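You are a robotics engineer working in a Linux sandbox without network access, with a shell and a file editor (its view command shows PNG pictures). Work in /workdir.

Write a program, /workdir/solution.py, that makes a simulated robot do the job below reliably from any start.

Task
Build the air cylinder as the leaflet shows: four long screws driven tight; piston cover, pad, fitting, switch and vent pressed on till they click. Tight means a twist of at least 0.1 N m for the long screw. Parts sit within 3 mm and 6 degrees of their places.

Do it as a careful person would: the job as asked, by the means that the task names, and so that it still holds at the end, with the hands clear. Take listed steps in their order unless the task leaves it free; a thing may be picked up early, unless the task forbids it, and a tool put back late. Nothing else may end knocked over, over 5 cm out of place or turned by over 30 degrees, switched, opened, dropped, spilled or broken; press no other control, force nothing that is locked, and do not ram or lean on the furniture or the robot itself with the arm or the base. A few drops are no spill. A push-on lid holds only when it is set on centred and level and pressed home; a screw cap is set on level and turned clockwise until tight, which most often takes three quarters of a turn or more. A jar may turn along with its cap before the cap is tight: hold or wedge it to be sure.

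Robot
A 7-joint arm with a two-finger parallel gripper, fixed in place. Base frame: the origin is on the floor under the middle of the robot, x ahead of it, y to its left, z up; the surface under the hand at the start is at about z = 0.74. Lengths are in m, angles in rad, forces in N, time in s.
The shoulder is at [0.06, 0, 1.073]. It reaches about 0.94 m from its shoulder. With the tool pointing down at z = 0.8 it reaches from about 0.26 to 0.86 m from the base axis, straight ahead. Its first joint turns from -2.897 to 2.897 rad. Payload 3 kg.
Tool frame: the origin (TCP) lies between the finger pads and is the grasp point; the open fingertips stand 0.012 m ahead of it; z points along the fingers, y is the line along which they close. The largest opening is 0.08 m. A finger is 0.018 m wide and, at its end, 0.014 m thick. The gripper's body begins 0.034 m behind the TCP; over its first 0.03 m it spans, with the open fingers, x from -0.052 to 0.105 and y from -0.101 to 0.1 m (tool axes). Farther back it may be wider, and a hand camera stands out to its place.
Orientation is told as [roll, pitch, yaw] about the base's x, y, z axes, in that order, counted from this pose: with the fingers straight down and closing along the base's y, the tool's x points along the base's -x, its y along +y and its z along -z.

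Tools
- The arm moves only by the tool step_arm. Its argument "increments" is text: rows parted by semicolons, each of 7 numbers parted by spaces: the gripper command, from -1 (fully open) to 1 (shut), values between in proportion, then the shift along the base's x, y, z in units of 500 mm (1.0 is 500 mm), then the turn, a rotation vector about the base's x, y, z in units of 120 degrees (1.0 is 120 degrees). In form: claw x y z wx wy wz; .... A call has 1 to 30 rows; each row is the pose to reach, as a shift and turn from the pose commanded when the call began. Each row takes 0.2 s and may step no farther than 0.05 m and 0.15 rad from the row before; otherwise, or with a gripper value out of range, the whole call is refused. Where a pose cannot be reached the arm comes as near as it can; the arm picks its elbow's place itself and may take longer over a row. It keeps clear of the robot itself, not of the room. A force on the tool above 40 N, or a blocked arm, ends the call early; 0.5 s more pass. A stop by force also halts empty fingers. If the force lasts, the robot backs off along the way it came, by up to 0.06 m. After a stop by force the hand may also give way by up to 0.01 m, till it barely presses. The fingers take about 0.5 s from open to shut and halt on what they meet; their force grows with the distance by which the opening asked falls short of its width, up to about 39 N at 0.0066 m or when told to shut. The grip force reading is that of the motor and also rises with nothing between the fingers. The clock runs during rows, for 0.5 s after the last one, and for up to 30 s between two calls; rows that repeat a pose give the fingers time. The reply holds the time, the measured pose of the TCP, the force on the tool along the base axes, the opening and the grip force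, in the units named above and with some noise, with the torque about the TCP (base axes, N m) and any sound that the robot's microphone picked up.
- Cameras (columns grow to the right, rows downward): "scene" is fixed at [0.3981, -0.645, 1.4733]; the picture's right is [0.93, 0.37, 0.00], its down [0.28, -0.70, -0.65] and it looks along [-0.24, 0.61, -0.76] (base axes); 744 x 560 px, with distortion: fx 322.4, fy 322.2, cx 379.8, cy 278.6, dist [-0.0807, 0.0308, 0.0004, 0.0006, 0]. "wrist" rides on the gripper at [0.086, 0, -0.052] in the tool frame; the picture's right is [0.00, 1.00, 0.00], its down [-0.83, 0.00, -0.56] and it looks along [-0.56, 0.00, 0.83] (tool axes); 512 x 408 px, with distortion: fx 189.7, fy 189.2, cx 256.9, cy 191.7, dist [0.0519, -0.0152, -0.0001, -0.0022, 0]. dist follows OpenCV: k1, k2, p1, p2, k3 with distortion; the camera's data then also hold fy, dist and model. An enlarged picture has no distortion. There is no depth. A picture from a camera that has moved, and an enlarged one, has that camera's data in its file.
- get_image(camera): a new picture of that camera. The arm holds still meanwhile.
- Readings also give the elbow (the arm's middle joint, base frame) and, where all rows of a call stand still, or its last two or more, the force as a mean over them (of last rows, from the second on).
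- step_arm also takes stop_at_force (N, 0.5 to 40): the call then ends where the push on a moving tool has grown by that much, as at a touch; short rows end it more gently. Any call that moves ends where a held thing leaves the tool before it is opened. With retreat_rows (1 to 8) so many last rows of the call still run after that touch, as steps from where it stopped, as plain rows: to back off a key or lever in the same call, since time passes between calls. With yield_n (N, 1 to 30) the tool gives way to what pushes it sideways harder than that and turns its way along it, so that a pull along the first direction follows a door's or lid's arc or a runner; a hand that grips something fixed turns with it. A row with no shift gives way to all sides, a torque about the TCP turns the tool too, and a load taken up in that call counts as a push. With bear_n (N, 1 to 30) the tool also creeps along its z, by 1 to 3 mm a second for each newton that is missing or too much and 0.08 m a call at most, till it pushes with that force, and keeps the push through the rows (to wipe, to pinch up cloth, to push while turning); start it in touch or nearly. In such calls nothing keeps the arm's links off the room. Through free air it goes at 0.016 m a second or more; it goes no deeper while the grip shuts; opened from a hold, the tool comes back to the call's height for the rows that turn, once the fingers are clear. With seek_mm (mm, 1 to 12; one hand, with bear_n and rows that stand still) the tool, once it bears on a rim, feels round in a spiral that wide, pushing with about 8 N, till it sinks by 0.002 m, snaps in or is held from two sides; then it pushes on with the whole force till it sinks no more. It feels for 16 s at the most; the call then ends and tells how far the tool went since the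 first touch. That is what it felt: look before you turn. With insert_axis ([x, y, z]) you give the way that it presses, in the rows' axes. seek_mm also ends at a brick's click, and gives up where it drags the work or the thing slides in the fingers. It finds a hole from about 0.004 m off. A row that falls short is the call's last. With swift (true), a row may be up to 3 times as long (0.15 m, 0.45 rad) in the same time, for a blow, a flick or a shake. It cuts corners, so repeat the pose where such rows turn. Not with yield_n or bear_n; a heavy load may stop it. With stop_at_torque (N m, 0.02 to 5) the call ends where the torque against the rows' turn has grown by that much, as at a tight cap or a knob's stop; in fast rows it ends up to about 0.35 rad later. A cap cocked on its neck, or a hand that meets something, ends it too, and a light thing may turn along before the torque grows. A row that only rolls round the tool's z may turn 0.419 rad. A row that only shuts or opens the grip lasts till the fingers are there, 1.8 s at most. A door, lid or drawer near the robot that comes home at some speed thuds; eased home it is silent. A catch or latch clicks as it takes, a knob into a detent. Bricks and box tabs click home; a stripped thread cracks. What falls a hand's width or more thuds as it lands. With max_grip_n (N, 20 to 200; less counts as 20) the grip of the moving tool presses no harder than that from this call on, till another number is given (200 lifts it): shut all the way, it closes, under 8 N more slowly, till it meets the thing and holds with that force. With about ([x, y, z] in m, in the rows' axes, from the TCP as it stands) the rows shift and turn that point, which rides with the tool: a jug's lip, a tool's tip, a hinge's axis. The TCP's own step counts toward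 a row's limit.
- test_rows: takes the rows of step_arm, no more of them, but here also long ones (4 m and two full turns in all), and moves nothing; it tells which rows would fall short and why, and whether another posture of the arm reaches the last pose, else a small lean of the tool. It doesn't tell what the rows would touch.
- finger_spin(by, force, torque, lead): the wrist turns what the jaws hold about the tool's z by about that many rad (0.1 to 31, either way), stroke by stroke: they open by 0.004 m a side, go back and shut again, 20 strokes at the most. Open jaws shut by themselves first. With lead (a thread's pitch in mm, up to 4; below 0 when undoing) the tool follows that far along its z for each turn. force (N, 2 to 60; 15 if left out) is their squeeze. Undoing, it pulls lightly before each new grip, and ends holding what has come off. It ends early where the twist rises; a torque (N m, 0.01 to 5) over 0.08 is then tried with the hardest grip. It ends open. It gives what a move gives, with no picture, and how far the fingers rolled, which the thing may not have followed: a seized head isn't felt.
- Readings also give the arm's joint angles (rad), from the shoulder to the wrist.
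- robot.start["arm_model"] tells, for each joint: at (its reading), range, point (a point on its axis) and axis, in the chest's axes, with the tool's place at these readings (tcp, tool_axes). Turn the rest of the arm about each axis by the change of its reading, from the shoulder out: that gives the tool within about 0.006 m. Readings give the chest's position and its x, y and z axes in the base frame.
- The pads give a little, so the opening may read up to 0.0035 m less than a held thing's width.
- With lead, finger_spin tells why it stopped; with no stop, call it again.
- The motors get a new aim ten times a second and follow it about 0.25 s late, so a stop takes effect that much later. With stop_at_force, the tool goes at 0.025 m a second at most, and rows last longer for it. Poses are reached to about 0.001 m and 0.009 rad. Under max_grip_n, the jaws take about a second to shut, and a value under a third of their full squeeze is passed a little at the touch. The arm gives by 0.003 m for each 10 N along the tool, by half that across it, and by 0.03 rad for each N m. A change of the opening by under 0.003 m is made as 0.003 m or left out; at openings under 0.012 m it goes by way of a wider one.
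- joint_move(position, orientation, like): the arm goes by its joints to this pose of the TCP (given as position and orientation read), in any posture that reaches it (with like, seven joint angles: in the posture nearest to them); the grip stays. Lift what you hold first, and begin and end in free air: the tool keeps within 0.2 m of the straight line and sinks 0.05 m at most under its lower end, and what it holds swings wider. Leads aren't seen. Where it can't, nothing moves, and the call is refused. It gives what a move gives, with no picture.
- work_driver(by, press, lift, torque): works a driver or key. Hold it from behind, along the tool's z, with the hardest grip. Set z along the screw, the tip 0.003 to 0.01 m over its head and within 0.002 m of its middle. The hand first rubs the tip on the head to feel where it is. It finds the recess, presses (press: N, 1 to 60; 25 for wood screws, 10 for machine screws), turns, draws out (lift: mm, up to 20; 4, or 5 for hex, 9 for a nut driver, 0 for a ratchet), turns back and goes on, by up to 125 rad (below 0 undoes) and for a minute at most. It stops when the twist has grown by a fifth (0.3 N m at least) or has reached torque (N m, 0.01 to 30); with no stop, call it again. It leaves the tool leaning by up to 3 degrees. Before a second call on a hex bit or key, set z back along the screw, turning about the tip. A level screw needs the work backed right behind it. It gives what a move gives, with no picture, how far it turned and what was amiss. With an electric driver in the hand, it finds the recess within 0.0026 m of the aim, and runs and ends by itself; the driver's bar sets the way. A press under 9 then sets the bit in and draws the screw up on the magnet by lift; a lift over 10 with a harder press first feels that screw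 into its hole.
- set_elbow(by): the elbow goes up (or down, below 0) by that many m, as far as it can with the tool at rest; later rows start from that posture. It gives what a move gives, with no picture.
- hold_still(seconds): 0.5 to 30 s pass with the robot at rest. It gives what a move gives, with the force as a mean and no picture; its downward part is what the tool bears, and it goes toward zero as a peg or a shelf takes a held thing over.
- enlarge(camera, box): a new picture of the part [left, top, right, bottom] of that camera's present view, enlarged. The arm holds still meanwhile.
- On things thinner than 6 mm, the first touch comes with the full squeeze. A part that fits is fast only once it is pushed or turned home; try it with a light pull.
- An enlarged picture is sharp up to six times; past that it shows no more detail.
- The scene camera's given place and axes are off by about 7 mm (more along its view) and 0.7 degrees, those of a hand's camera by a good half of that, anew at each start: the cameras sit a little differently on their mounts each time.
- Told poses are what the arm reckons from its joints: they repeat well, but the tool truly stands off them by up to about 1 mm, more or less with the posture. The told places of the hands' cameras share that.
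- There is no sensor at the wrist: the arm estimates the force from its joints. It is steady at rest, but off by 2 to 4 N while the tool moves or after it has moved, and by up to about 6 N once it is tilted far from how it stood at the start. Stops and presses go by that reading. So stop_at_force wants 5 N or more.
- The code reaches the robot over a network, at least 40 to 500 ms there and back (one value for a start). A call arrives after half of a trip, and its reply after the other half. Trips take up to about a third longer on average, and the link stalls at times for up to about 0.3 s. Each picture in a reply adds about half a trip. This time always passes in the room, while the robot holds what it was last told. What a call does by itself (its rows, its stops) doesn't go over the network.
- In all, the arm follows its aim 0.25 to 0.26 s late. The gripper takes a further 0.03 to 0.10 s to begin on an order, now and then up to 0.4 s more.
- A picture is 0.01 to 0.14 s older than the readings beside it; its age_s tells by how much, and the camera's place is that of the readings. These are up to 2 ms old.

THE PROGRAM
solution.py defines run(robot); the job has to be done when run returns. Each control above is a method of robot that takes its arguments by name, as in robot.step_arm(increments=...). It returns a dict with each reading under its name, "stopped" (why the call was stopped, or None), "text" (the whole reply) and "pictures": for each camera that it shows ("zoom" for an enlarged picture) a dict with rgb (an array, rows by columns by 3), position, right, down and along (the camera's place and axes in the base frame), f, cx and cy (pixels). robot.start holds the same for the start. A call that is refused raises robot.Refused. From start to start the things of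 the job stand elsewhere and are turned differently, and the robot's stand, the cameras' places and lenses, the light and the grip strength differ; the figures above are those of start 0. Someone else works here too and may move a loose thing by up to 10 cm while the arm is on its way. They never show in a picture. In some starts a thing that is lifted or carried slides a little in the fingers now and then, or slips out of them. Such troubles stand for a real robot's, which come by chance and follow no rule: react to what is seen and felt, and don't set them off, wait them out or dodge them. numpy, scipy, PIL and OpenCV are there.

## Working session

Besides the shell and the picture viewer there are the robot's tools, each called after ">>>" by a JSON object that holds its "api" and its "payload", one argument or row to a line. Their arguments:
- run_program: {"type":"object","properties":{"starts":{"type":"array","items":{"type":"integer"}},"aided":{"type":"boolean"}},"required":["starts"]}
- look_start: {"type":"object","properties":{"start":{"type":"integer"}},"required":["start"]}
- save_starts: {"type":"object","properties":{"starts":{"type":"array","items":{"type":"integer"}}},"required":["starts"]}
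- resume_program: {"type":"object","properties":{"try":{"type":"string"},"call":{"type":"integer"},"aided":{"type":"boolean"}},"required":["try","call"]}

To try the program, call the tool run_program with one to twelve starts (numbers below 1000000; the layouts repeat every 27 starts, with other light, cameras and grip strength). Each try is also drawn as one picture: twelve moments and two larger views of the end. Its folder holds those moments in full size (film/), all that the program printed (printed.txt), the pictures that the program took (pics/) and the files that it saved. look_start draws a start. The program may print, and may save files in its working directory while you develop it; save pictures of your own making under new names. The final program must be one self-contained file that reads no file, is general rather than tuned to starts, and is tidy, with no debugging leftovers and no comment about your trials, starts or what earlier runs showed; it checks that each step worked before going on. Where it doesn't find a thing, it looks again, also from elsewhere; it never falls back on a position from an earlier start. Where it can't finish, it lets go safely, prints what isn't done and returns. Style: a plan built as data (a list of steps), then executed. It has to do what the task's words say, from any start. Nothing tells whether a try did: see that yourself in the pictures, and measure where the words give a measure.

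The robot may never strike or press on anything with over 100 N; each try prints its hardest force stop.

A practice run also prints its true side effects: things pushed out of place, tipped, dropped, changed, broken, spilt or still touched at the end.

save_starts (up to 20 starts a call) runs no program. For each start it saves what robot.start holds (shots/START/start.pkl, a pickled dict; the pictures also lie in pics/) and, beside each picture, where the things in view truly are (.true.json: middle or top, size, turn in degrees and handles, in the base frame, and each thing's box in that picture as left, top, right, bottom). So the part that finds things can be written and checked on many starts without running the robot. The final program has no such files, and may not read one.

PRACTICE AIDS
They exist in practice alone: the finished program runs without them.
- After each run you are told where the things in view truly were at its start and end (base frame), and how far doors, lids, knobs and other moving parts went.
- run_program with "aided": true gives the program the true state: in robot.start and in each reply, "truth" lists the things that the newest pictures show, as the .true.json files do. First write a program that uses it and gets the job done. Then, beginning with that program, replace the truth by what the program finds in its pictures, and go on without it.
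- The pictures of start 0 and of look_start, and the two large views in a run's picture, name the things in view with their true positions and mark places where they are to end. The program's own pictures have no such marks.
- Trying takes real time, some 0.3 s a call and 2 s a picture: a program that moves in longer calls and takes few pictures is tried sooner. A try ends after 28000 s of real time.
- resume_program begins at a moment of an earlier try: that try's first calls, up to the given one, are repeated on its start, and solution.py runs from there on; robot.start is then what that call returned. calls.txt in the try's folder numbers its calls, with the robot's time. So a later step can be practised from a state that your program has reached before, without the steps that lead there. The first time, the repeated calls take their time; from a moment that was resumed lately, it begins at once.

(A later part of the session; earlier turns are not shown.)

```bash
cd /workdir && cat dev/h.py dev/mk.sh dev/final.sh dev/lib.py dev/p1.py dev/v.py
```

```text
# ---------------------------------------------------------------- DEV HARNESS
import pickle, os, json, time, traceback
CFG = json.load(open('/workdir/dev/cfg.json'))
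KINDS = {k.name: k for k in list(globals().values()) if isinstance(k, Kind)}
LOG = []; PICS = [0]; CLOCK = [0.0]; CALLS = [0]
def fmt(v):
    if isinstance(v, str) or v is None: return str(v)
    a = np.asarray(v, float)
    return '%.2f' % a if a.ndim == 0 else '[' + ' '.join('%.2f' % x for x in a.ravel()) + ']'
def log(s):
    with open('log.txt', 'a') as f: f.write('%6.1f %s\n' % (CLOCK[0], s))
def NOTE(*a, view=None, things=(), quiet=False, **k):
    tag = ''
    if view is not None:
        PICS[0] += 1; tag = ' #%d' % PICS[0]
        pickle.dump(dict(rgb=view.rgb, f=view.f, c=view.centre + 0.5, camera=view.camera, tool=view.tool, hand=view.hand.kind.shape.solids[0].centre, bench=view.bench,
                         opening=JOB[0].arm.opening, things=[(t.kind.name, t.pose) for t in things], all=[(t.kind.name, t.pose) for t in JOB[0].pilot.things], tag=' '.join(map(str, a))), open('v%03d.pkl' % PICS[0], 'wb'))
    log(' '.join(map(str, a)) + ' ' + ' '.join(f'{n}={fmt(v)}' for n, v in k.items()) + tag)
JOB = [None]
class Tap:
    def __init__(s, robot, start): s.robot, s.start, s.Refused, s.last = robot, start, robot.Refused, robot.start
    def __getattr__(s, n):
        f = getattr(s.robot, n)
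        def call(**k):
            try: r = f(**k)
            except s.Refused as e:
                log(f'   REFUSED {n}: {e}'); raise
            CLOCK[0] = r.get('clock', CLOCK[0]); CALLS[0] += 1
            if 'position' in r: s.last = r
            extra = [x for x in r if x not in ('clock', 'position', 'orientation', 'ft_force', 'moment', 'gripper_width', 'grip_force', 'joint angles', 'elbow', 'chest position', 'chest axes', 'stopped', 'text', 'pictures', 'truth', 'mean force') and not x.startswith(('joints allow', 'stopped in'))]
            if r.get('stopped') or (extra and n != 'enlarge'): log(f'   {n}: stopped={str(r.get("stopped"))[:60]} F={fmt(r.get("ft_force", 0))} ' + ' '.join(f'{x}={r[x]}' for x in extra))
            with open('replies.txt', 'a') as g: g.write(f'--- {CALLS[0]} {n} ' + ' '.join(f'{a}={b}' for a, b in k.items() if a != 'increments') + '\n' + r.get('text', '') + '\n')
            return r
        return call
def pack(t): return (t.kind.name, t.pose)
def save_state(job, name, index):
    sv, cam = job.surveyor, job.surveyor.camera
    start = dict(job.arm.robot.start); load = None
    if job.pilot.load:
        k = job.hand.taken; g = k.grasp
        load = dict(load=pack(job.pilot.load), thing=pack(k.thing), grip=k.thing.kind.grips.index(g.grip), g=(g.tool, g.hold, g.cost), pick=vars(k.pick), place=vars(k.place))
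    pickle.dump(dict(start=start, index=index, calls=CALLS[0], things=[pack(t) for t in sv.things], built=[sv.things.index(t) for t in sv.built], load=load, home=job.driver_home,
                     told_mount=cam.told_mount, error=cam.error, bench=cam.bench, offset=job.arm.offset, claw=job.arm.claw), open(f'state{index:02d}.pkl', 'wb'))
    log(f'== STATE {index} call {CALLS[0]} real {time.time() - T0:.0f}: {name}')
def load_state(robot, path):
    d = pickle.load(open(path, 'rb')); job = Job(Tap(robot, d['start'])); sv, cam = job.surveyor, job.surveyor.camera
    un = lambda a: Thing(KINDS[a[0]], a[1])
    sv.things.extend(un(a) for a in d['things']); sv.built.extend(sv.things[i] for i in d['built']); sv.fixture = sv.built[0]
    cam.told_mount, cam.error, cam.bench, job.arm.offset, job.arm.claw = d['told_mount'], d['error'], d['bench'], d['offset'], d['claw']
    job.driver_home = d.get('home')
    if d.get('load'):
        L = d['load']; job.pilot.load = un(L['load']); th = un(L['thing'])
        job.hand.taken = Transfer(th, Grasp(th.kind.grips[L['grip']], *L['g']), Stance(**L['pick']), Stance(**L['place']))
    CALLS[0] = d['calls']
    if 'position' in robot.start: job.arm.read(robot.start)
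    else: job.arm.read(job.arm.robot.hold_still(seconds=0.5))
    return job, d['index']
T0 = time.time()
def run(robot):
    try:
        if CFG.get('resume'):
            job, first = load_state(robot, CFG['resume']); first = CFG.get('first', first)
        else:
            job, first = Job(Tap(robot, robot.start)), 0
        JOB[0] = job
        if CFG.get('exec'): exec(open(CFG['exec']).read(), {**globals(), 'job': job})
        last = min(len(PLAN), CFG.get('until', 99))
        for index, step in list(enumerate(PLAN))[first:last]:
            if index: save_state(job, step, index)
            job.do(step)
            if not index: log('found: ' + ', '.join(t.kind.name for t in job.surveyor.things))
        save_state(job, 'end', max(first, last))
        job.finish()
    except Exception:
        log(traceback.format_exc()); print('EXC', traceback.format_exc()[-300:])
    print('real %.0f s' % (time.time() - T0))
#!/bin/sh
# usage: dev/mk.sh '{"resume":..., "until":..}'
cd /workdir; echo "${1:-{\}}" > dev/cfg.json; cat dev/src/*.py dev/h.py > solution.py; python3 -c "import ast;ast.parse(open('solution.py').read())"; cat dev/cfg.json
#!/bin/sh
cd /workdir; cat dev/src/*.py dev/run.py | grep -v '^ *NOTE(' > solution.py; python3 -c "import ast;ast.parse(open('solution.py').read())"; grep -c NOTE solution.py; wc solution.py
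import glob,pickle,sys,time
for f in sorted(glob.glob('/workdir/dev/src/*.py')): exec(compile(open(f).read(),f,'exec'))
from mont import mont
def NOTE(*a,**k): pass
EYE0=pose([0.0864,0,-0.052],np.stack([EY,np.cross([-0.5615,0,0.8275],EY),[-0.5615,0,0.8275]],1))
def told(z): return pose(z['position'],Rotation.from_matrix(np.stack([z['right'],z['down'],z['along']],1)).as_matrix())
def draw(s,x,scale=1,col=(0,0,255),im=None,count=25):
    if im is None: im=cv2.resize(s.view.rgb[...,::-1],None,fx=scale,fy=scale,interpolation=cv2.INTER_CUBIC)
    px,n,m=s.edges(x,count)
    for p in (px+0.5)*scale-0.5: 
        q=tuple(np.round(p).astype(int)); 
        if 0<=q[0]<im.shape[1] and 0<=q[1]<im.shape[0]: im[q[1],q[0]]=col
    return im
def line_res(sights,x,width=1.5):
    """per line mean residual solved as radial / z offsets (mm)"""
    shape=sights[0].shape; keep=shape.lines; sol=shape.solids
    for k,l in enumerate(keep):
        A=[];b=[];w=[]
        for s in sights:
            t=s.place(x); eye=inverse(t)[:3,3]
            if len(l)==2: P=np.linspace(l[0],l[1],42)[1:-1]; W=np.tile(unit(l[1]-l[0]),(40,1))
            else: P=l[:-1]; W=unit(np.roll(P,-1,0)-np.roll(P,1,0))
            ok=~shape.hides(P,eye)&s.view.within(s.view.project(apply(t,P)),5)
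            for sh,wh in s.screens: ok&=~sh.hides(apply(inverse(wh)@t,P),inverse(wh)[:3,3])
            P=P[ok];W=W[ok]
            if len(P)<3: continue
            pr=lambda Q:s.view.project(apply(t,Q))
            px=pr(P); n=unit(pr(P+W*1e-4)-px)[:,::-1]*[1,-1]
            o,wt=nearest_edges(s.view,px,n,width)
            D=[EX,EY,UP]+([np.cross(W,UP)] if len(l)>2 else [])
            A.append(np.stack([((pr(P+d*1e-5)-px)*n).sum(1)*100 for d in D],1)); b.append(o); w.append(wt)
        if not A: continue
        A=np.vstack(A);b=np.concatenate(b);w=np.concatenate(w); st=np.zeros(A.shape[1])
        for _ in range(6):
            tr=w/(1+((b-A@st)/1.0)**2)**2; st=np.linalg.solve((A.T*tr)@A+np.eye(len(st))*2,(A.T*tr)@b)
        desc=f'line {np.round(l[0]/MM,1)}->{np.round(l[1]/MM,1)}' if len(l)==2 else f'circ c{np.round(l[:-1].mean(0)/MM,1)} r{length(l[0]-l[:-1].mean(0))/MM:.2f}'
        print(desc,'n',len(b),'sup %.2f'%tr.mean(),'d',np.round(st,2))
np.set_printoptions(suppress=True,linewidth=200,precision=4)
def fit_dims(build,dims,items,widths=(4,3,2,1.5,1.2,1,1),prior=3.0,verbose=True,fixed=()):
    """items: list of (view, place(y)->pose in camera, screens); y shared unknown vector with spread"""
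    (items,spread)=items; names=[n for n in dims if n not in fixed]; dims=dict(dims); d0=dict(dims); spread=np.array(spread,float); y=np.zeros(len(spread))
    def mk(dd):
        global SKIN_STEP
        SKIN_STEP=0.03
        try: return build(**dd)
        finally: SKIN_STEP=0.004
    def pts(shape,eye,counts=None,step=0.0006):
        L=shape.lines+[l for so in shape.solids for l in so.outline(eye)]; P=[];W=[];C=[]
        if counts is not None and len(counts)!=len(L): return None
        for k,l in enumerate(L):
            run=np.r_[0,np.cumsum(np.linalg.norm(np.diff(l,axis=0),axis=1))]+1e-12*np.arange(len(l))
            c=counts[k] if counts else max(2,min(80,round(run[-1]/step))); at=(np.arange(c)+.5)/c*run[-1]
            P.append(np.stack([np.interp(at,run,l[:,j]) for j in range(3)],1)); W.append(unit(np.diff(l,axis=0))[np.clip(np.searchsorted(run,at)-1,0,len(l)-2)]); C.append(c)
        return np.vstack(P),np.vstack(W),C
    for width in widths:
        shape=mk(dims); alts=[mk({**dims,n:dims[n]+0.01}) for n in names]
        A=[];b=[];w=[]
        for v,place,screens in items:
            t=place(y); eye=inverse(t)[:3,3]; P,W,C=pts(shape,eye)
            ok=~shape.hides(P,eye)&v.within(v.project(apply(t,P)),5)
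            for sh,wh in screens: ok&=~sh.hides(apply(inverse(wh)@t,P),inverse(wh)[:3,3])
            if ok.sum()<3: continue
            px=v.project(apply(t,P[ok])); n=unit(v.project(apply(t,P[ok]+W[ok]*1e-4))-px)[:,::-1]*[1,-1]
            o,wt=nearest_edges(v,px,n,width)
            cols=[]
            for a in alts:
                q=pts(a,eye,C); cols.append(((v.project(apply(t,q[0][ok]))-px)*n).sum(1)/0.01*prior if q else 0*o)
            cols+=[((v.project(apply(place(y+1e-5*e),P[ok]))-px)*n).sum(1)/1e-5*s for e,s in zip(np.eye(len(y)),spread)]
            A.append(np.stack(cols,1));b.append(o);w.append(wt)
        A=np.vstack(A);b=np.concatenate(b);w=np.concatenate(w); st=np.zeros(A.shape[1])
        cur=np.r_[[(dims[n]-d0[n])/prior for n in names],y/spread]
        for _ in range(4):
            tr=w/(1+((b-A@st)/width)**2)**2; Hm=(A.T*tr*.1)@A+np.eye(len(st)); st=np.linalg.solve(Hm,(A.T*tr*.1)@b-cur)
        for k,n in enumerate(names): dims[n]+=st[k]*prior
        y=y+st[len(names):]*spread
    sd=np.sqrt(np.diag(np.linalg.inv(Hm)))
    if verbose: print('sup %.2f'%tr.mean(),' '.join(f'{n}={dims[n]:.2f}({sd[k]*prior:.2f})' for k,n in enumerate(names)),'| y',np.round(y[:12]*1000,2))
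    shape=build(**dims)
    return dims,y,[Sighting(v,shape,lambda x,p=place:p(y),sc) for v,place,sc in items]
def show(S,cols=3,scale=1.0,f='dev/show.png'):
    cv2.imwrite('/workdir/'+f,mont([draw(s,np.zeros(1),scale,count=60) for s in S],cols))
KN={'piston rod':ROD,'piston seal':SEAL,'magnet ring':MAGNET,'return spring':SPRING,'bumper ring':BUMPER,'barrel gasket':GASKET,'cylinder barrel':BARREL,'front cap':CAP,'rod bush':BUSH,'piston cover':COVER,'stopper pad':PAD,'air fitting':FITTING,'vent filter':VENT,'piston switch':SWITCH,'long screw':SCREW,'wiper ring':WIPER}
OLD_MOUNT=pose([0.0864,0,-0.052],Camera.AXES)
SV={int(f.split('start')[1].split('/')[0]):f for f in sorted(glob.glob('/workdir/runs/01[457]_*/sv.pkl'))}
def load(s):
    d=pickle.load(open(SV[s],'rb')); err=inverse(OLD_MOUNT)@d['mount']
    d['views']=[View(z,told(z)@err,z['tool'],z['opening'],d['bench']) for z in d['shots']]
    d['wide']=d['views'][-6:]; d['fix']=Thing(FIXTURE,d['fixture'])
    return d
def overlay(v,things,scale=1,col=(0,0,255)):
    im=cv2.resize(v.rgb[...,::-1],None,fx=scale,fy=scale,interpolation=cv2.INTER_CUBIC)
    for t in things: draw(Sighting(v,t.kind.shape,lambda x:t.pose),np.zeros(1),scale,col,im,40)
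    return im
ALLK={k.name:k for k in globals().copy().values() if isinstance(k,Kind)}
def found(s): return [Thing(ALLK[n],p) for n,p in pickle.load(open(f'/workdir/dev/found/{s}.pkl','rb'))]
def true_things(d,screens):
    out=[]
    for t in d['truth']:
        k=KN[t['name']]
        if k is SCREW or k is SWITCH: continue
        rest=k.rests[-1] if t['tilt']>45 else k.rests[0]
        c=[]
        for y in (np.arange(4)*90 if t['tilt']>45 or k is CAP else [0]):
            T=pose(rot=turn(UP*(t['yaw']+y)*DEG))@rest; T=shifted(T,t['centre']-apply(T,k.shape.centre)); th=Thing(k,T)
            th,s=measure(th,d['wide'],resting_spread(k,1.5*MM),screens); p=PaintTest(th,d['wide'],screens).scores([th.pose])[0]; th.sp=(s,p); c.append((s*p,th))
        th=max(c,key=lambda a:a[0])[1]
        if not any(o.kind is k and length(o.centre-th.centre)<.01 for o in out): out.append(th)
    return out
from lib import *
import lib, traceback
from multiprocessing import Pool
TT=pickle.load(open('dev/found/true.pkl','rb'))
tilt=lambda T:round(np.arctan2(T[2,0],-T[2,2])/DEG)
def setup(s):
    d=pickle.load(open(SV[s],'rb'))
    class R: start={**d['start'],'pictures':{'wrist':{'position':np.array(d['start']['position'])+[-.086,0,.052]}}}
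    job=Job(R()); job.things+= [t for t in found(s) if t.kind not in LOOSE and t.kind is not GASKET]+[Thing(ALLK[n],p) for n,p in TT[s]]
    job.surveyor.fixture=job.things[0]; job.surveyor.built=[job.things[0]]
    return job
def work(s):
    job=setup(s); out=[]; t0=time.time(); pl=job.planner
    class H:
        def take(h,x): h.x=x
        def lay_down(h,st):
            x=h.x; old=x.thing.centre; x.thing.pose=shifted(st.tool,-UP*st.fall)@x.grasp.hold
            out.append('[aside %s %.1f/%.1f by %d]'%(x.thing.kind.name,x.pick.cost,x.place.cost,length(x.thing.centre-old)/MM))
        def drag(h,x):
            old=copy(x.thing); x.thing.pose=x.pick.tool@x.path[-1]@inverse(x.pick.tool)@old.pose
            out.append('[DRAG %s %.1f op%d t%d by %s tw %d]'%(old.kind.name,x.pick.cost,x.pick.opening/MM,tilt(x.pick.tool),np.round(job.frame()[:3,:3].T@(x.thing.centre-old.centre)/MM)[:2],wrap(x.thing.yaw-old.yaw)/DEG))
    job.hand=H()
    try:
        ClearWays().run(job); out.append('(%.0fs)'%(time.time()-t0))
        for step in PLAN:
            if isinstance(step,Put):
                k=step.kind; seat=step.seat(job); t1=time.time()
                if not job.parts(k): out.append('(no %s)'%k.name); job.things.append(Thing(k,seat.poses[0])); job.surveyor.built.append(job.things[-1]); continue
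                x=job.clear_way(k,seat) or out.append('tight') or pl.best_transfer(job.parts(k),seat,job.things,CLEARANCES)
                if x:
                    t=x.thing
                    if '-v' in sys.argv or x.pick.cost>3 or x.place.cost>5.5 or time.time()-t1>6: out.append('%s %.1f/%.1f t%d/%d f%d %.0fs'%(k.name[-6:],x.pick.cost,x.place.cost,tilt(x.pick.tool),tilt(x.place.tool),x.place.fall/MM,time.time()-t1))
                else: t=job.parts(k)[0]; out.append('**%s NONE'%k.name)
                t.pose=seat.poses[0]; job.surveyor.built.append(t)
                try: pl.pushing(t,step.astride*MM)
                except Trouble as e: out.append('**nopush '+k.name)
        st=Drive(BOLTS[0]); over=job.frame()@pose(np.r_[BOLTS[0],164]*MM)
        x=pl.best_transfer(job.parts(DRIVER),Seat([over@s for s in spins_of(12)],0.0),job.things,CLEARANCES)
        out.append('driver %.1f t%d'%(x.pick.cost,tilt(x.pick.tool)) if x else '**driver NONE')
    except Exception: out.append(traceback.format_exc())
    return '%d %.0fs '%(s,time.time()-t0)+'; '.join(out)
if __name__=='__main__':
    cv2.setNumThreads(1)
    with Pool(2) as p:
        for o in p.imap(work,[int(a) for a in sys.argv[1:] if a!='-v'] or sorted(SV)): print(o,flush=True)
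"""v.py RUN n n n ... -> montage of noted views with overlays"""
from lib import *
def loadv(run,n):
    d=pickle.load(open(glob.glob(f'/workdir/runs/{run}*/v{n:03d}.pkl')[0],'rb'))
    v=View(dict(rgb=d['rgb'],f=d['f'],cx=d['c'][0],cy=d['c'][1]),d['camera'],d['tool'],d['opening'],d['bench'])
    return v,[Thing(ALLK[k],p) for k,p in d['things']],[Thing(ALLK[k],p) for k,p in d['all']],d['tag']
def over(v,things,screens=(),scale=1):
    im=cv2.resize(v.rgb[...,::-1],None,fx=scale,fy=scale,interpolation=cv2.INTER_CUBIC)
    for i,t in enumerate(things): draw(Sighting(v,t.kind.shape,lambda x:t.pose,[o for o in [*things,*screens] if length(o.centre-t.centre)>.003 or o.kind is not t.kind]),np.zeros(1),scale,(0,0,255) if i==0 else (0,255,0),im,40)
    return im
if __name__=='__main__':
    ims=[]
    for n in sys.argv[2:]:
        v,th,al,tag=loadv(sys.argv[1],int(n)); im=over(v,th,al); cv2.putText(im,f'{n} {tag}',(4,16),0,.5,(0,255,255),1); ims.append(im)
    cv2.imwrite('/workdir/dev/show.png',mont(ims,min(len(ims),3 if len(ims)!=4 else 2)))
```

```bash
cd /workdir && dev/mk.sh '{"resume":"/workdir/runs/025_start27/state21.pkl"}'
```

```text
{"resume":"/workdir/runs/025_start27/state21.pkl"}
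```

>>> {"api": "resume_program", "payload": {
  "try": "025_start27",
  "call": 357
}}

```text
start 27: the program ran to its end; ended at 653 s after 50 calls; force stops 2, the hardest at 54 N; side effects: ram drivers power is still touched; picture: runs/028_start27/film.png
truly, at the start (base frame, m): piston rod middle [0.409, 0.489, 0.818], turned -143.0 degrees; piston seal middle [0.687, 0.413, 0.744], turned -152.0 degrees; magnet ring middle [0.313, 0.529, 0.744], turned 25.0 degrees; piston seal middle [0.456, 0.416, 0.744], turned 70.0 degrees; return spring middle [0.333, 0.467, 0.76], turned -177.0 degrees; bumper ring middle [0.62, 0.429, 0.744], turned -141.0 degrees; barrel gasket middle [0.378, 0.333, 0.758], turned -56.0 degrees; cylinder barrel middle [0.711, -0.038, 0.79], turned -29.0 degrees; front cap middle [0.503, 0.265, 0.755], turned -61.0 degrees; rod bush middle [0.626, 0.155, 0.751], turned -103.0 degrees; wiper ring middle [0.717, 0.045, 0.744], turned 130.0 degrees; piston cover middle [0.431, 0.674, 0.744], turned 36.0 degrees; stopper pad middle [0.902, -0.092, 0.751], turned -88.0 degrees; air fitting middle [0.218, 0.532, 0.748], turned 149.0 degrees; vent filter middle [0.697, 0.308, 0.748], turned 112.0 degrees; piston switch middle [0.537, 0.465, 0.775], turned -48.0 degrees
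truly, at the end (base frame, m): piston rod middle [0.612, 0.286, 0.852], turned -168.0 degrees; bumper ring middle [0.611, 0.286, 0.865], turned -43.0 degrees; barrel gasket middle [0.612, 0.287, 0.776], turned 3.0 degrees; cylinder barrel middle [0.612, 0.287, 0.828], turned 4.0 degrees; front cap middle [0.623, 0.297, 0.884], turned -45.0 degrees; rod bush middle [0.626, 0.155, 0.751], turned -103.0 degrees; wiper ring middle [0.717, 0.045, 0.744], turned 130.0 degrees; stopper pad middle [0.902, -0.092, 0.751], turned -88.0 degrees; air fitting middle [0.648, 0.25, 0.781], turned -133.0 degrees; vent filter middle [0.697, 0.308, 0.748], turned 112.0 degrees; piston switch middle [0.576, 0.322, 0.787], turned 135.0 degrees; long screw middle [0.612, 0.316, 0.833], turned -63.0 degrees; long screw middle [0.582, 0.286, 0.833], turned 164.0 degrees; long screw middle [0.641, 0.286, 0.833], turned -111.0 degrees; long screw middle [0.612, 0.257, 0.833], turned -34.0 degrees; electric cross screwdriver middle [0.64, 0.287, 1.05], turned -73.0 degrees
truly, parts that move: way bar (green end pushed in: it drives in; red: o slides from -5 (shut) to 5 (open) mm: 5 at the start, 5 to 5 on the way, 5 at the end
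While trying to put the electric driver back in its rack: there is no clear way for the arm.
While trying to put the electric driver back in its rack: there is no clear way for the arm.
While trying to put the electric driver back in its rack: there is no clear way for the arm.
While trying to put the electric driver back in its rack: there is no clear way for the arm.
While trying to put the electric driver back in its rack: there is no clear way for the arm.
While trying to put the electric driver back in its rack: there is no clear way for the arm.
EXC Traceback (most recent call last):
  File "solution.py", line 2345, in run
    job.do(step)
    ~~~~~~^^^^^^
  File "solution.py", line 2263, in do
    raise Trouble(f"could not {step}")
<run_path>.Trouble: could not put the electric driver back in its rack

real 268 s
```

```bash
cd /workdir && grep -v '  found' runs/028*/log.txt | cut -c1-260 | tail -80
```

```text
   0.0 == STATE 21 call 357 real 1: drive a long screw tight
 550.0   confirm electric driver score=0.38 shift=[-0.27 -0.26 -0.03]
 550.0   confirm vent score=0.30 shift=[-0.89 0.37 0.01]
 551.9   confirm electric driver score=0.23 shift=[0.08 -0.07 0.02] #1
 556.8 grip electric driver short=-0.16 opening=42.00 width=42.00
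 563.0 aim rank=0.00 support=[0.44 0.45 0.49] moved=[-0.20 0.41 -0.82] turned=0.13 shift=[-0.08 -0.17 -0.18] #2
 565.4 aim rank=0.00 support=[0.44 0.45 0.44] moved=[-0.16 0.47 -0.89] turned=0.07 shift=[0.08 0.01 -0.10] #3
 583.1    step_arm: stopped=stopped in row 8: it sank and bears again, or is held from t F=[2.90 -1.30 -2.30] the tool went since the first touch=[-0.0037, -0.0003, -0.007] heard=click
 583.1 driven tight=1.00 tip=[-0.27 -0.52 132.16]
 584.3 == STATE 22 call 373 real 91: drive a long screw tight
 586.4 aim rank=0.00 support=[0.45 0.46 0.47] moved=[-0.18 0.37 -0.87] turned=0.11 shift=[-0.21 -0.14 -0.09] #4
 588.7 aim rank=0.00 support=[0.44 0.44 0.46] moved=[-0.10 0.49 -0.90] turned=0.14 shift=[-0.11 -0.04 -0.13] #5
 601.5    step_arm: stopped=stopped in row 8: it sank and bears again, or is held from t F=[3.20 -2.10 -2.20] the tool went since the first touch=[-0.0024, -0.0004, -0.007] heard=click
 601.5 driven tight=1.00 tip=[-0.75 -1.14 132.01]
 602.7 == STATE 23 call 382 real 149: drive a long screw tight
 607.2 aim rank=0.00 support=[0.43 0.46 0.46] moved=[-0.45 0.39 -0.75] turned=0.27 shift=[-0.25 0.02 0.08] #6
 609.5 aim rank=0.00 support=[0.45 0.46 0.46] moved=[-0.31 0.40 -0.82] turned=0.15 shift=[-0.46 0.41 0.04] #7
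 629.4    step_arm: stopped=None F=[1.00 -1.40 5.80] the tool went since the first touch=[-0.0016, 0.0, -0.0069] heard=click
 629.4 driven tight=1.00 tip=[-0.42 0.48 132.19]
 630.7    step_arm: stopped=stopped in row 3: the force on the tool passed its limit at  F=[0.90 -3.30 -3.00] stops so far=1, the hardest at 42 N
 630.7 == STATE 24 call 392 real 218: drive a long screw tight
 631.6    step_arm: stopped=None F=[0.20 -2.30 -4.70] stops so far=1, the hardest at 42 N
 632.8    joint_move: stopped=None F=[3.20 -0.70 -3.80] stops so far=1, the hardest at 42 N
 632.8 aim rank=1.00 support=[0.35 0.45 0.47] moved=[-2.66 0.37 -0.07] turned=1.92 shift=[-0.21 -0.05 -0.01] #8
 635.1    step_arm: stopped=None F=[2.40 -1.60 -2.60] stops so far=1, the hardest at 42 N
 635.1 aim rank=0.00 support=[0.48 0.43 0.44] moved=[0.03 -0.06 -0.37] turned=0.09 shift=[-0.41 0.10 -0.07] #9
 636.6    step_arm: stopped=None F=[1.80 -1.30 -3.90] stops so far=1, the hardest at 42 N
 637.5    step_arm: stopped=None F=[1.60 -1.20 -3.10] stops so far=1, the hardest at 42 N
 644.7    step_arm: stopped=stopped in row 8: it sank and bears again, or is held from t F=[3.50 -2.70 -3.40] the tool went since the first touch=[-0.0003, 0.0016, -0.0089] heard=click stops so far=1, the hardest at 42 N
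 644.7 driven tight=1.00 tip=[0.26 0.97 129.63]
 646.2    step_arm: stopped=stopped in row 3: the force on the tool passed its limit at  F=[2.60 -4.10 -6.60] stops so far=2, the hardest at 54 N
 646.2 == STATE 25 call 401 real 251: put the electric driver back in its rack
 646.2 TROUBLE there is no clear way for the arm 
 647.4    step_arm: stopped=None F=[2.40 -3.10 1.00] stops so far=2, the hardest at 54 N
 647.4 TROUBLE there is no clear way for the arm 
 648.6    step_arm: stopped=None F=[2.50 -3.30 1.20] stops so far=2, the hardest at 54 N
 648.6 TROUBLE there is no clear way for the arm 
 649.7    step_arm: stopped=None F=[2.40 -3.20 1.10] stops so far=2, the hardest at 54 N
 649.7 TROUBLE there is no clear way for the arm 
 650.9    step_arm: stopped=None F=[2.50 -3.30 1.10] stops so far=2, the hardest at 54 N
 650.9 TROUBLE there is no clear way for the arm 
 652.0    step_arm: stopped=None F=[2.50 -3.30 1.20] stops so far=2, the hardest at 54 N
 652.0 TROUBLE there is no clear way for the arm 
 653.1    step_arm: stopped=None F=[2.70 -3.20 1.20] stops so far=2, the hardest at 54 N
 653.1 Traceback (most recent call last):
  File "solution.py", line 2345, in run
    job.do(step)
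    ~~~~~~^^^^^^
  File "solution.py", line 2263, in do
    raise Trouble(f"could not {step}")
<run_path>.Trouble: could not put the electric driver back in its rack
```

View /workdir/runs/028_start27/film.png

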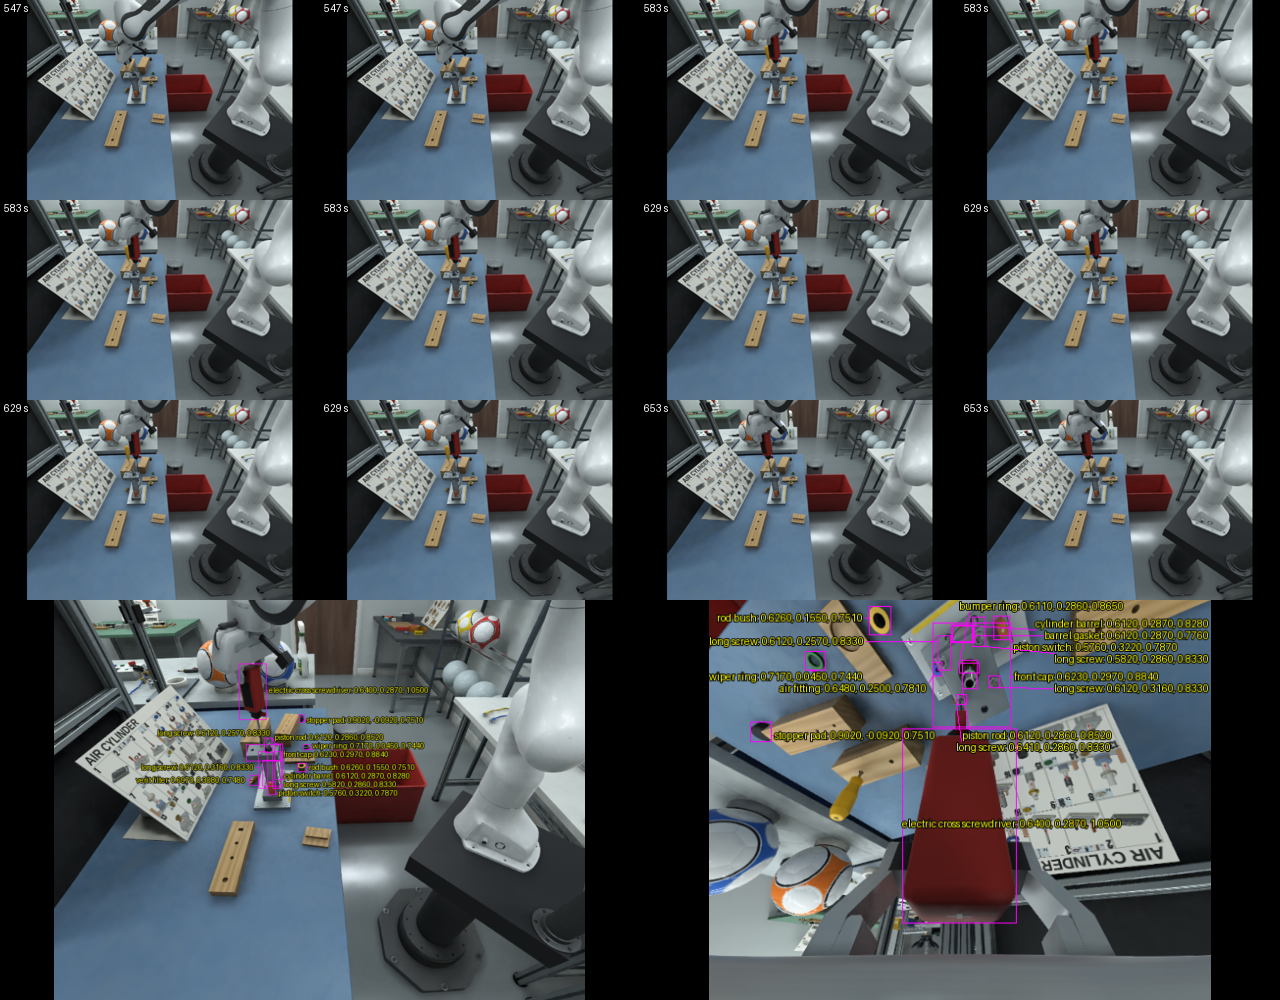

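```bash
cd /workdir && awk '/^--- 39[0-3] |^--- (399|400|401) /{p=1} /^--- (39[4-8]|40[2-9]) /{p=0} p' runs/028*/replies.txt | cut -c1-400 | grep -v '^chest\|^elbow\|^joints allow'
```

```text
--- 390 step_arm stop_at_force=8
clock: 611.9
position: [0.6108, 0.2569, 1.1133]
orientation: [0.0, -0.257, 0.257]
ft_force: [1.4, -3.3, -5.2]
moment: [0.11, 0.08, 0.2]
gripper_width: 0.042
grip_force: 41.0
joint angles: [0.389, 0.024, 0.058, 2.004, -0.065, 0.864, 0.227]
--- 391 step_arm bear_n=16 insert_axis=[0, 0, -1] seek_mm=4
clock: 629.4
position: [0.6094, 0.2571, 1.1014]
orientation: [-0.005, -0.267, 0.283]
ft_force: [1.0, -1.4, 5.8]
mean force: [1.43, -2.83, 3.95]
moment: [-0.09, -0.34, 0.46]
gripper_width: 0.042
grip_force: 40.9
joint angles: [0.382, 0.026, 0.066, 2.037, -0.07, 0.817, 0.206]
the tool went since the first touch: [-0.0016, 0.0, -0.0069]
heard: click
--- 392 step_arm 
clock: 630.7
position: [0.6072, 0.2573, 1.1039]
orientation: [-0.007, -0.253, 0.278]
ft_force: [0.9, -3.3, -3.0]
moment: [0.17, 0.14, -0.01]
gripper_width: 0.0416
grip_force: 41.5
joint angles: [0.38, 0.026, 0.07, 2.026, -0.068, 0.843, 0.211]
stops so far: 1, the hardest at 42 N
stopped in row 3: the force on the tool passed its limit at 42 N (the readings are from after the stop); the commanded pose is now the measured one
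--- 393 step_arm 
clock: 631.6
position: [0.6072, 0.2568, 1.1413]
orientation: [-0.007, -0.248, 0.279]
ft_force: [0.2, -2.3, -4.7]
moment: [-0.06, 0.06, 0.06]
gripper_width: 0.042
grip_force: 41.2
joint angles: [0.379, 0.0, 0.072, 1.958, -0.061, 0.941, 0.202]
stops so far: 1, the hardest at 42 N
--- 399 step_arm stop_at_force=8
clock: 637.5
position: [0.6412, 0.2858, 1.1136]
orientation: [0.0, -0.224, 0.26]
ft_force: [1.6, -1.2, -3.1]
moment: [0.0, 0.18, 0.12]
gripper_width: 0.042
grip_force: 41.1
joint angles: [0.387, 0.159, 0.084, 1.817, -0.072, 0.948, 0.244]
stops so far: 1, the hardest at 42 N
--- 400 step_arm bear_n=16 insert_axis=[0, 0, -1] seek_mm=4
clock: 644.7
position: [0.6405, 0.2879, 1.0985]
orientation: [-0.009, -0.234, 0.318]
ft_force: [3.5, -2.7, -3.4]
mean force: [2.27, -1.86, 6.49]
moment: [0.11, 0.26, 0.84]
gripper_width: 0.042
grip_force: 40.7
joint angles: [0.384, 0.164, 0.091, 1.854, -0.077, 0.895, 0.197]
the tool went since the first touch: [-0.0003, 0.0016, -0.0089]
heard: click
stops so far: 1, the hardest at 42 N
stopped in row 8: it sank and bears again, or is held from two sides; the commanded pose is now the measured one
--- 401 step_arm 
clock: 646.2
position: [0.6406, 0.2877, 1.0987]
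orientation: [-0.009, -0.231, 0.307]
ft_force: [2.6, -4.1, -6.6]
moment: [0.17, 0.34, 0.43]
gripper_width: 0.042
grip_force: 40.7
joint angles: [0.382, 0.166, 0.093, 1.848, -0.077, 0.902, 0.206]
stops so far: 2, the hardest at 54 N
stopped in row 3: the force on the tool passed its limit at 54 N (the readings are from after the stop); the commanded pose is now the measured one
```

```bash
cd /workdir && grep -v '  found\|  confirm' runs/026*/log.txt | cut -c1-240 | tail -42; grep -v '  found\|  confirm' runs/027*/log.txt | cut -c1-240 | tail -32
```

```text
 556.4 grip electric driver short=-0.30 opening=42.00 width=42.00
 561.4 aim rank=0.00 support=[0.54 0.54 0.55] moved=[0.24 0.39 -0.08] turned=0.11 shift=[-0.35 -0.21 -0.26] #2
 563.7 aim rank=0.00 support=[0.54 0.55 0.55] moved=[0.31 0.35 -0.07] turned=0.11 shift=[-0.12 -0.22 -0.24] #3
 565.3 above tip=[-0.08 0.75 146.64] F=[0.50 -2.40 -3.90] M=[0.07 0.16 0.21] tilt=-30.31 heard=- stopped=None
 567.5 bear tip=[0.81 0.08 136.25] F=[0.60 -4.50 11.80] M=[-0.18 0.51 0.27] tilt=-30.48 heard=- stopped=None
 569.8 bear tip=[0.81 -0.06 132.45] F=[1.10 -4.50 11.30] M=[-0.16 0.41 0.29] tilt=-30.48 heard=- stopped=None
 572.0    step_arm: stopped=None F=[1.90 -4.80 13.70] heard=click
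 572.0 bear tip=[0.95 1.20 131.65] F=[1.90 -4.80 13.70] M=[-0.12 0.50 0.64] tilt=-30.60 heard=click stopped=None
 573.7 after tip=[0.91 0.83 131.65] F=[2.60 -4.20 12.70] M=[0.00 0.37 0.48] tilt=-30.48 heard=click stopped=None
 575.1 up tip=[0.07 0.66 158.65] F=[1.10 -2.10 -3.90] M=[0.11 0.14 0.04] tilt=-30.42 heard=click stopped=None
 575.1 locate long screw score=0.29 off=[-0.24 0.03 3.49] lean=1.58 yaw=0.00 shift=[-0.38 -0.66 -0.33] #4
 577.9 aim rank=0.00 support=[0.54 0.54 0.54] moved=[0.09 0.43 0.01] turned=0.16 shift=[0.00 -0.10 -0.00] #5
 580.2 aim rank=0.00 support=[0.52 0.52 0.52] moved=[0.24 0.39 0.03] turned=0.13 shift=[-0.29 -0.10 -0.25] #6
 582.5 above tip=[0.47 1.24 146.29] F=[1.20 -3.50 -4.10] M=[0.19 0.11 0.11] tilt=-30.08 heard=- stopped=None
 584.8 bear tip=[0.49 1.40 136.09] F=[-1.40 -3.50 10.10] M=[-0.13 0.66 0.15] tilt=-30.19 heard=- stopped=None
 587.0 bear tip=[1.08 3.94 131.83] F=[0.00 -1.70 10.40] M=[0.35 -0.47 0.64] tilt=-30.88 heard=- stopped=None
 589.3    step_arm: stopped=None F=[1.20 -2.30 13.70] heard=click
 589.3 bear tip=[1.38 4.16 131.63] F=[1.20 -2.30 13.70] M=[0.11 0.34 0.24] tilt=-30.83 heard=click stopped=None
 590.9 after tip=[1.34 4.34 131.64] F=[1.80 -2.80 13.50] M=[0.17 0.23 0.28] tilt=-31.00 heard=click stopped=None
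 592.2 up tip=[0.87 1.04 156.89] F=[0.60 -3.90 -5.10] M=[0.36 0.22 0.16] tilt=-30.19 heard=click stopped=None
 592.2 locate long screw score=0.33 off=[-0.03 0.04 -0.01] lean=0.25 yaw=0.00 shift=[-0.45 -0.48 -0.60] #7
 596.1 aim rank=0.00 support=[0.56 0.55 0.56] moved=[0.86 0.16 -0.52] turned=0.38 shift=[-0.36 0.02 -0.06] #8
 598.5 aim rank=0.00 support=[0.54 0.53 0.56] moved=[0.96 0.22 -0.54] turned=0.39 shift=[-0.54 0.20 -0.22] #9
 601.0 above tip=[-2.44 1.43 146.18] F=[2.20 -2.90 -2.30] M=[0.04 0.40 0.14] tilt=-30.42 heard=- stopped=None
 608.4    step_arm: stopped=stopped in row 8: it sank and bears again, or is held from t F=[0.60 -3.70 -2.00] the tool went since the first touch=[-0.0014, 0.0008, -0.0086] heard=click
 608.4 bear tip=[-0.00 1.39 131.63] F=[0.60 -3.70 -2.00] M=[0.25 0.07 0.18] tilt=-31.00 heard=click stopped=stopped in row 8: it sank and bears again, or is held from two sides; the commanded pose is now the measured one
 610.1 after tip=[0.14 1.39 131.73] F=[0.40 -4.00 -3.20] M=[0.26 0.09 0.23] tilt=-31.00 heard=click stopped=None
 611.3 up tip=[-0.32 1.29 166.33] F=[2.10 -3.30 -3.00] M=[0.30 0.43 0.05] tilt=-31.06 heard=click stopped=None
 611.3 locate long screw score=0.37 off=[-0.00 0.03 0.00] lean=0.22 yaw=0.00 shift=[-0.66 -0.76 -0.37] #10
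 614.1 aim rank=0.00 support=[0.51 0.52 0.52] moved=[0.85 -0.05 -0.58] turned=0.40 shift=[-0.51 -0.10 -0.19] #11
 616.4 aim rank=0.00 support=[0.50 0.50 0.51] moved=[0.89 0.03 -0.55] turned=0.39 shift=[-0.31 0.09 -0.12] #12
 618.8 above tip=[-0.16 -1.30 146.31] F=[-0.30 -1.80 -2.50] M=[0.08 0.09 0.18] tilt=-30.08 heard=- stopped=None
 642.1    work_driver: stopped=the twist has grown F=[2.10 -2.40 -5.70] heard=click turned=0.0
 642.1 work tip=[3.38 5.00 132.72] F=[2.10 -2.40 -5.70] M=[0.32 0.17 0.16] tilt=-38.97 heard=click stopped=the twist has grown
 643.3 up tip=[2.06 4.85 168.49] F=[1.90 -4.90 -2.20] M=[0.35 0.31 0.12] tilt=-38.92 heard=click stopped=None
 643.3 locate long screw score=0.35 off=[-0.22 -0.11 3.32] lean=1.69 yaw=0.00 shift=[-0.96 0.02 -0.61] #13
 643.3 == STATE 25 call 411 real 789: put the electric driver back in its rack
 649.0 aim rank=0.00 support=[0.49 0.52 0.53] moved=[2.37 0.20 -1.62] turned=1.18 shift=[0.00 0.00 0.00] #14
 650.6 aim rank=1.00 support=[0.48 0.53 0.54] moved=[3.00 0.22 -2.17] turned=2.06 shift=[0.00 0.00 0.00] #15
 655.4 lowered short=0.36 fall=0.00 force=[1.10 -1.80 0.70]
 658.3 locate electric driver score=0.23 off=[-0.29 0.21 0.53] lean=0.88 yaw=-0.31 shift=[-0.85 -0.32 -0.29] #16
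 658.3 == STATE 26 call 422 real 813: end
  70.2    step_arm: stopped=stopped in row 3: the force on the tool changed by as much a F=[1.80 -1.20 0.80] 
  72.8 dragged vent h=2.87 F=[0.10 -4.70 10.20] went=[1.68 35.14 -1.90] tilt=0.00 stopped=None
  74.0    step_arm: stopped=stopped in row 4: the held thing left the tool; the commande F=[1.70 -1.30 2.60] 
  74.0 after  #1
  74.0 result vent moved=[2.20 34.06 -0.23] turned=-1.05
  86.4    step_arm: stopped=stopped in row 3: the force on the tool changed by as much a F=[1.30 -3.60 1.80] 
  89.1 dragged pad h=-0.45 F=[9.40 -4.20 13.00] went=[-21.53 -23.44 -0.19] tilt=30.00 stopped=None
  90.7 after  #2
  90.7 result pad moved=[-15.07 -16.92 -0.69] turned=0.00
 100.0    step_arm: stopped=stopped in row 4: the force on the tool changed by as much a F=[1.60 -2.50 -0.10] 
 101.7 dragged bush h=-0.40 F=[3.10 0.70 10.00] went=[-0.59 -18.38 -0.20] tilt=0.00 stopped=None
 103.3 after  #3
 103.3 result bush moved=[0.22 -17.95 0.09] turned=0.00
 111.9    step_arm: stopped=stopped in row 4: the force on the tool changed by as much a F=[2.80 -0.80 1.20] 
 113.3    step_arm: stopped=stopped in row 4: the force on the tool passed its limit at  F=[2.30 -1.90 1.00] stops so far=1, the hardest at 40 N
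 113.3 dragged seal h=-0.28 F=[2.30 -1.90 1.00] went=[0.10 17.18 -0.00] tilt=0.00 stopped=stopped in row 4: the force on the tool passed its limit at 40 N (the readings are from after the stop); the commanded pose is now the measured one
 115.0    step_arm: stopped=None F=[1.80 -0.20 -1.30] stops so far=1, the hardest at 40 N
 115.0 after  #4
 115.0 result seal moved=[-0.40 13.38 -0.14] turned=0.00
 116.6    step_arm: stopped=None F=[2.20 0.40 -1.70] stops so far=1, the hardest at 40 N
 118.9    joint_move: stopped=None F=[1.40 -0.80 -1.00] stops so far=1, the hardest at 40 N
 120.3    step_arm: stopped=None F=[2.40 -1.40 0.30] stops so far=1, the hardest at 40 N
 122.0    step_arm: stopped=None F=[3.70 -0.10 0.00] stops so far=1, the hardest at 40 N
 123.5    step_arm: stopped=stopped in row 4: the force on the tool changed by as much a F=[1.60 -0.10 0.00] stops so far=1, the hardest at 40 N
 126.2    step_arm: stopped=None F=[2.00 -6.60 11.40] stops so far=1, the hardest at 40 N
 126.2 dragged front cap h=1.40 F=[2.00 -6.60 11.40] went=[-37.83 0.27 -0.49] tilt=0.00 stopped=None
 127.8    step_arm: stopped=None F=[1.40 -1.00 -1.80] stops so far=1, the hardest at 40 N
 127.8 after  #5
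 127.8 result front cap moved=[-49.20 4.89 -2.27] turned=31.60
 127.8 == STATE 1 call 70 real 131: end
 130.8    step_arm: stopped=None F=[2.80 -0.20 0.90] stops so far=1, the hardest at 40 N
```

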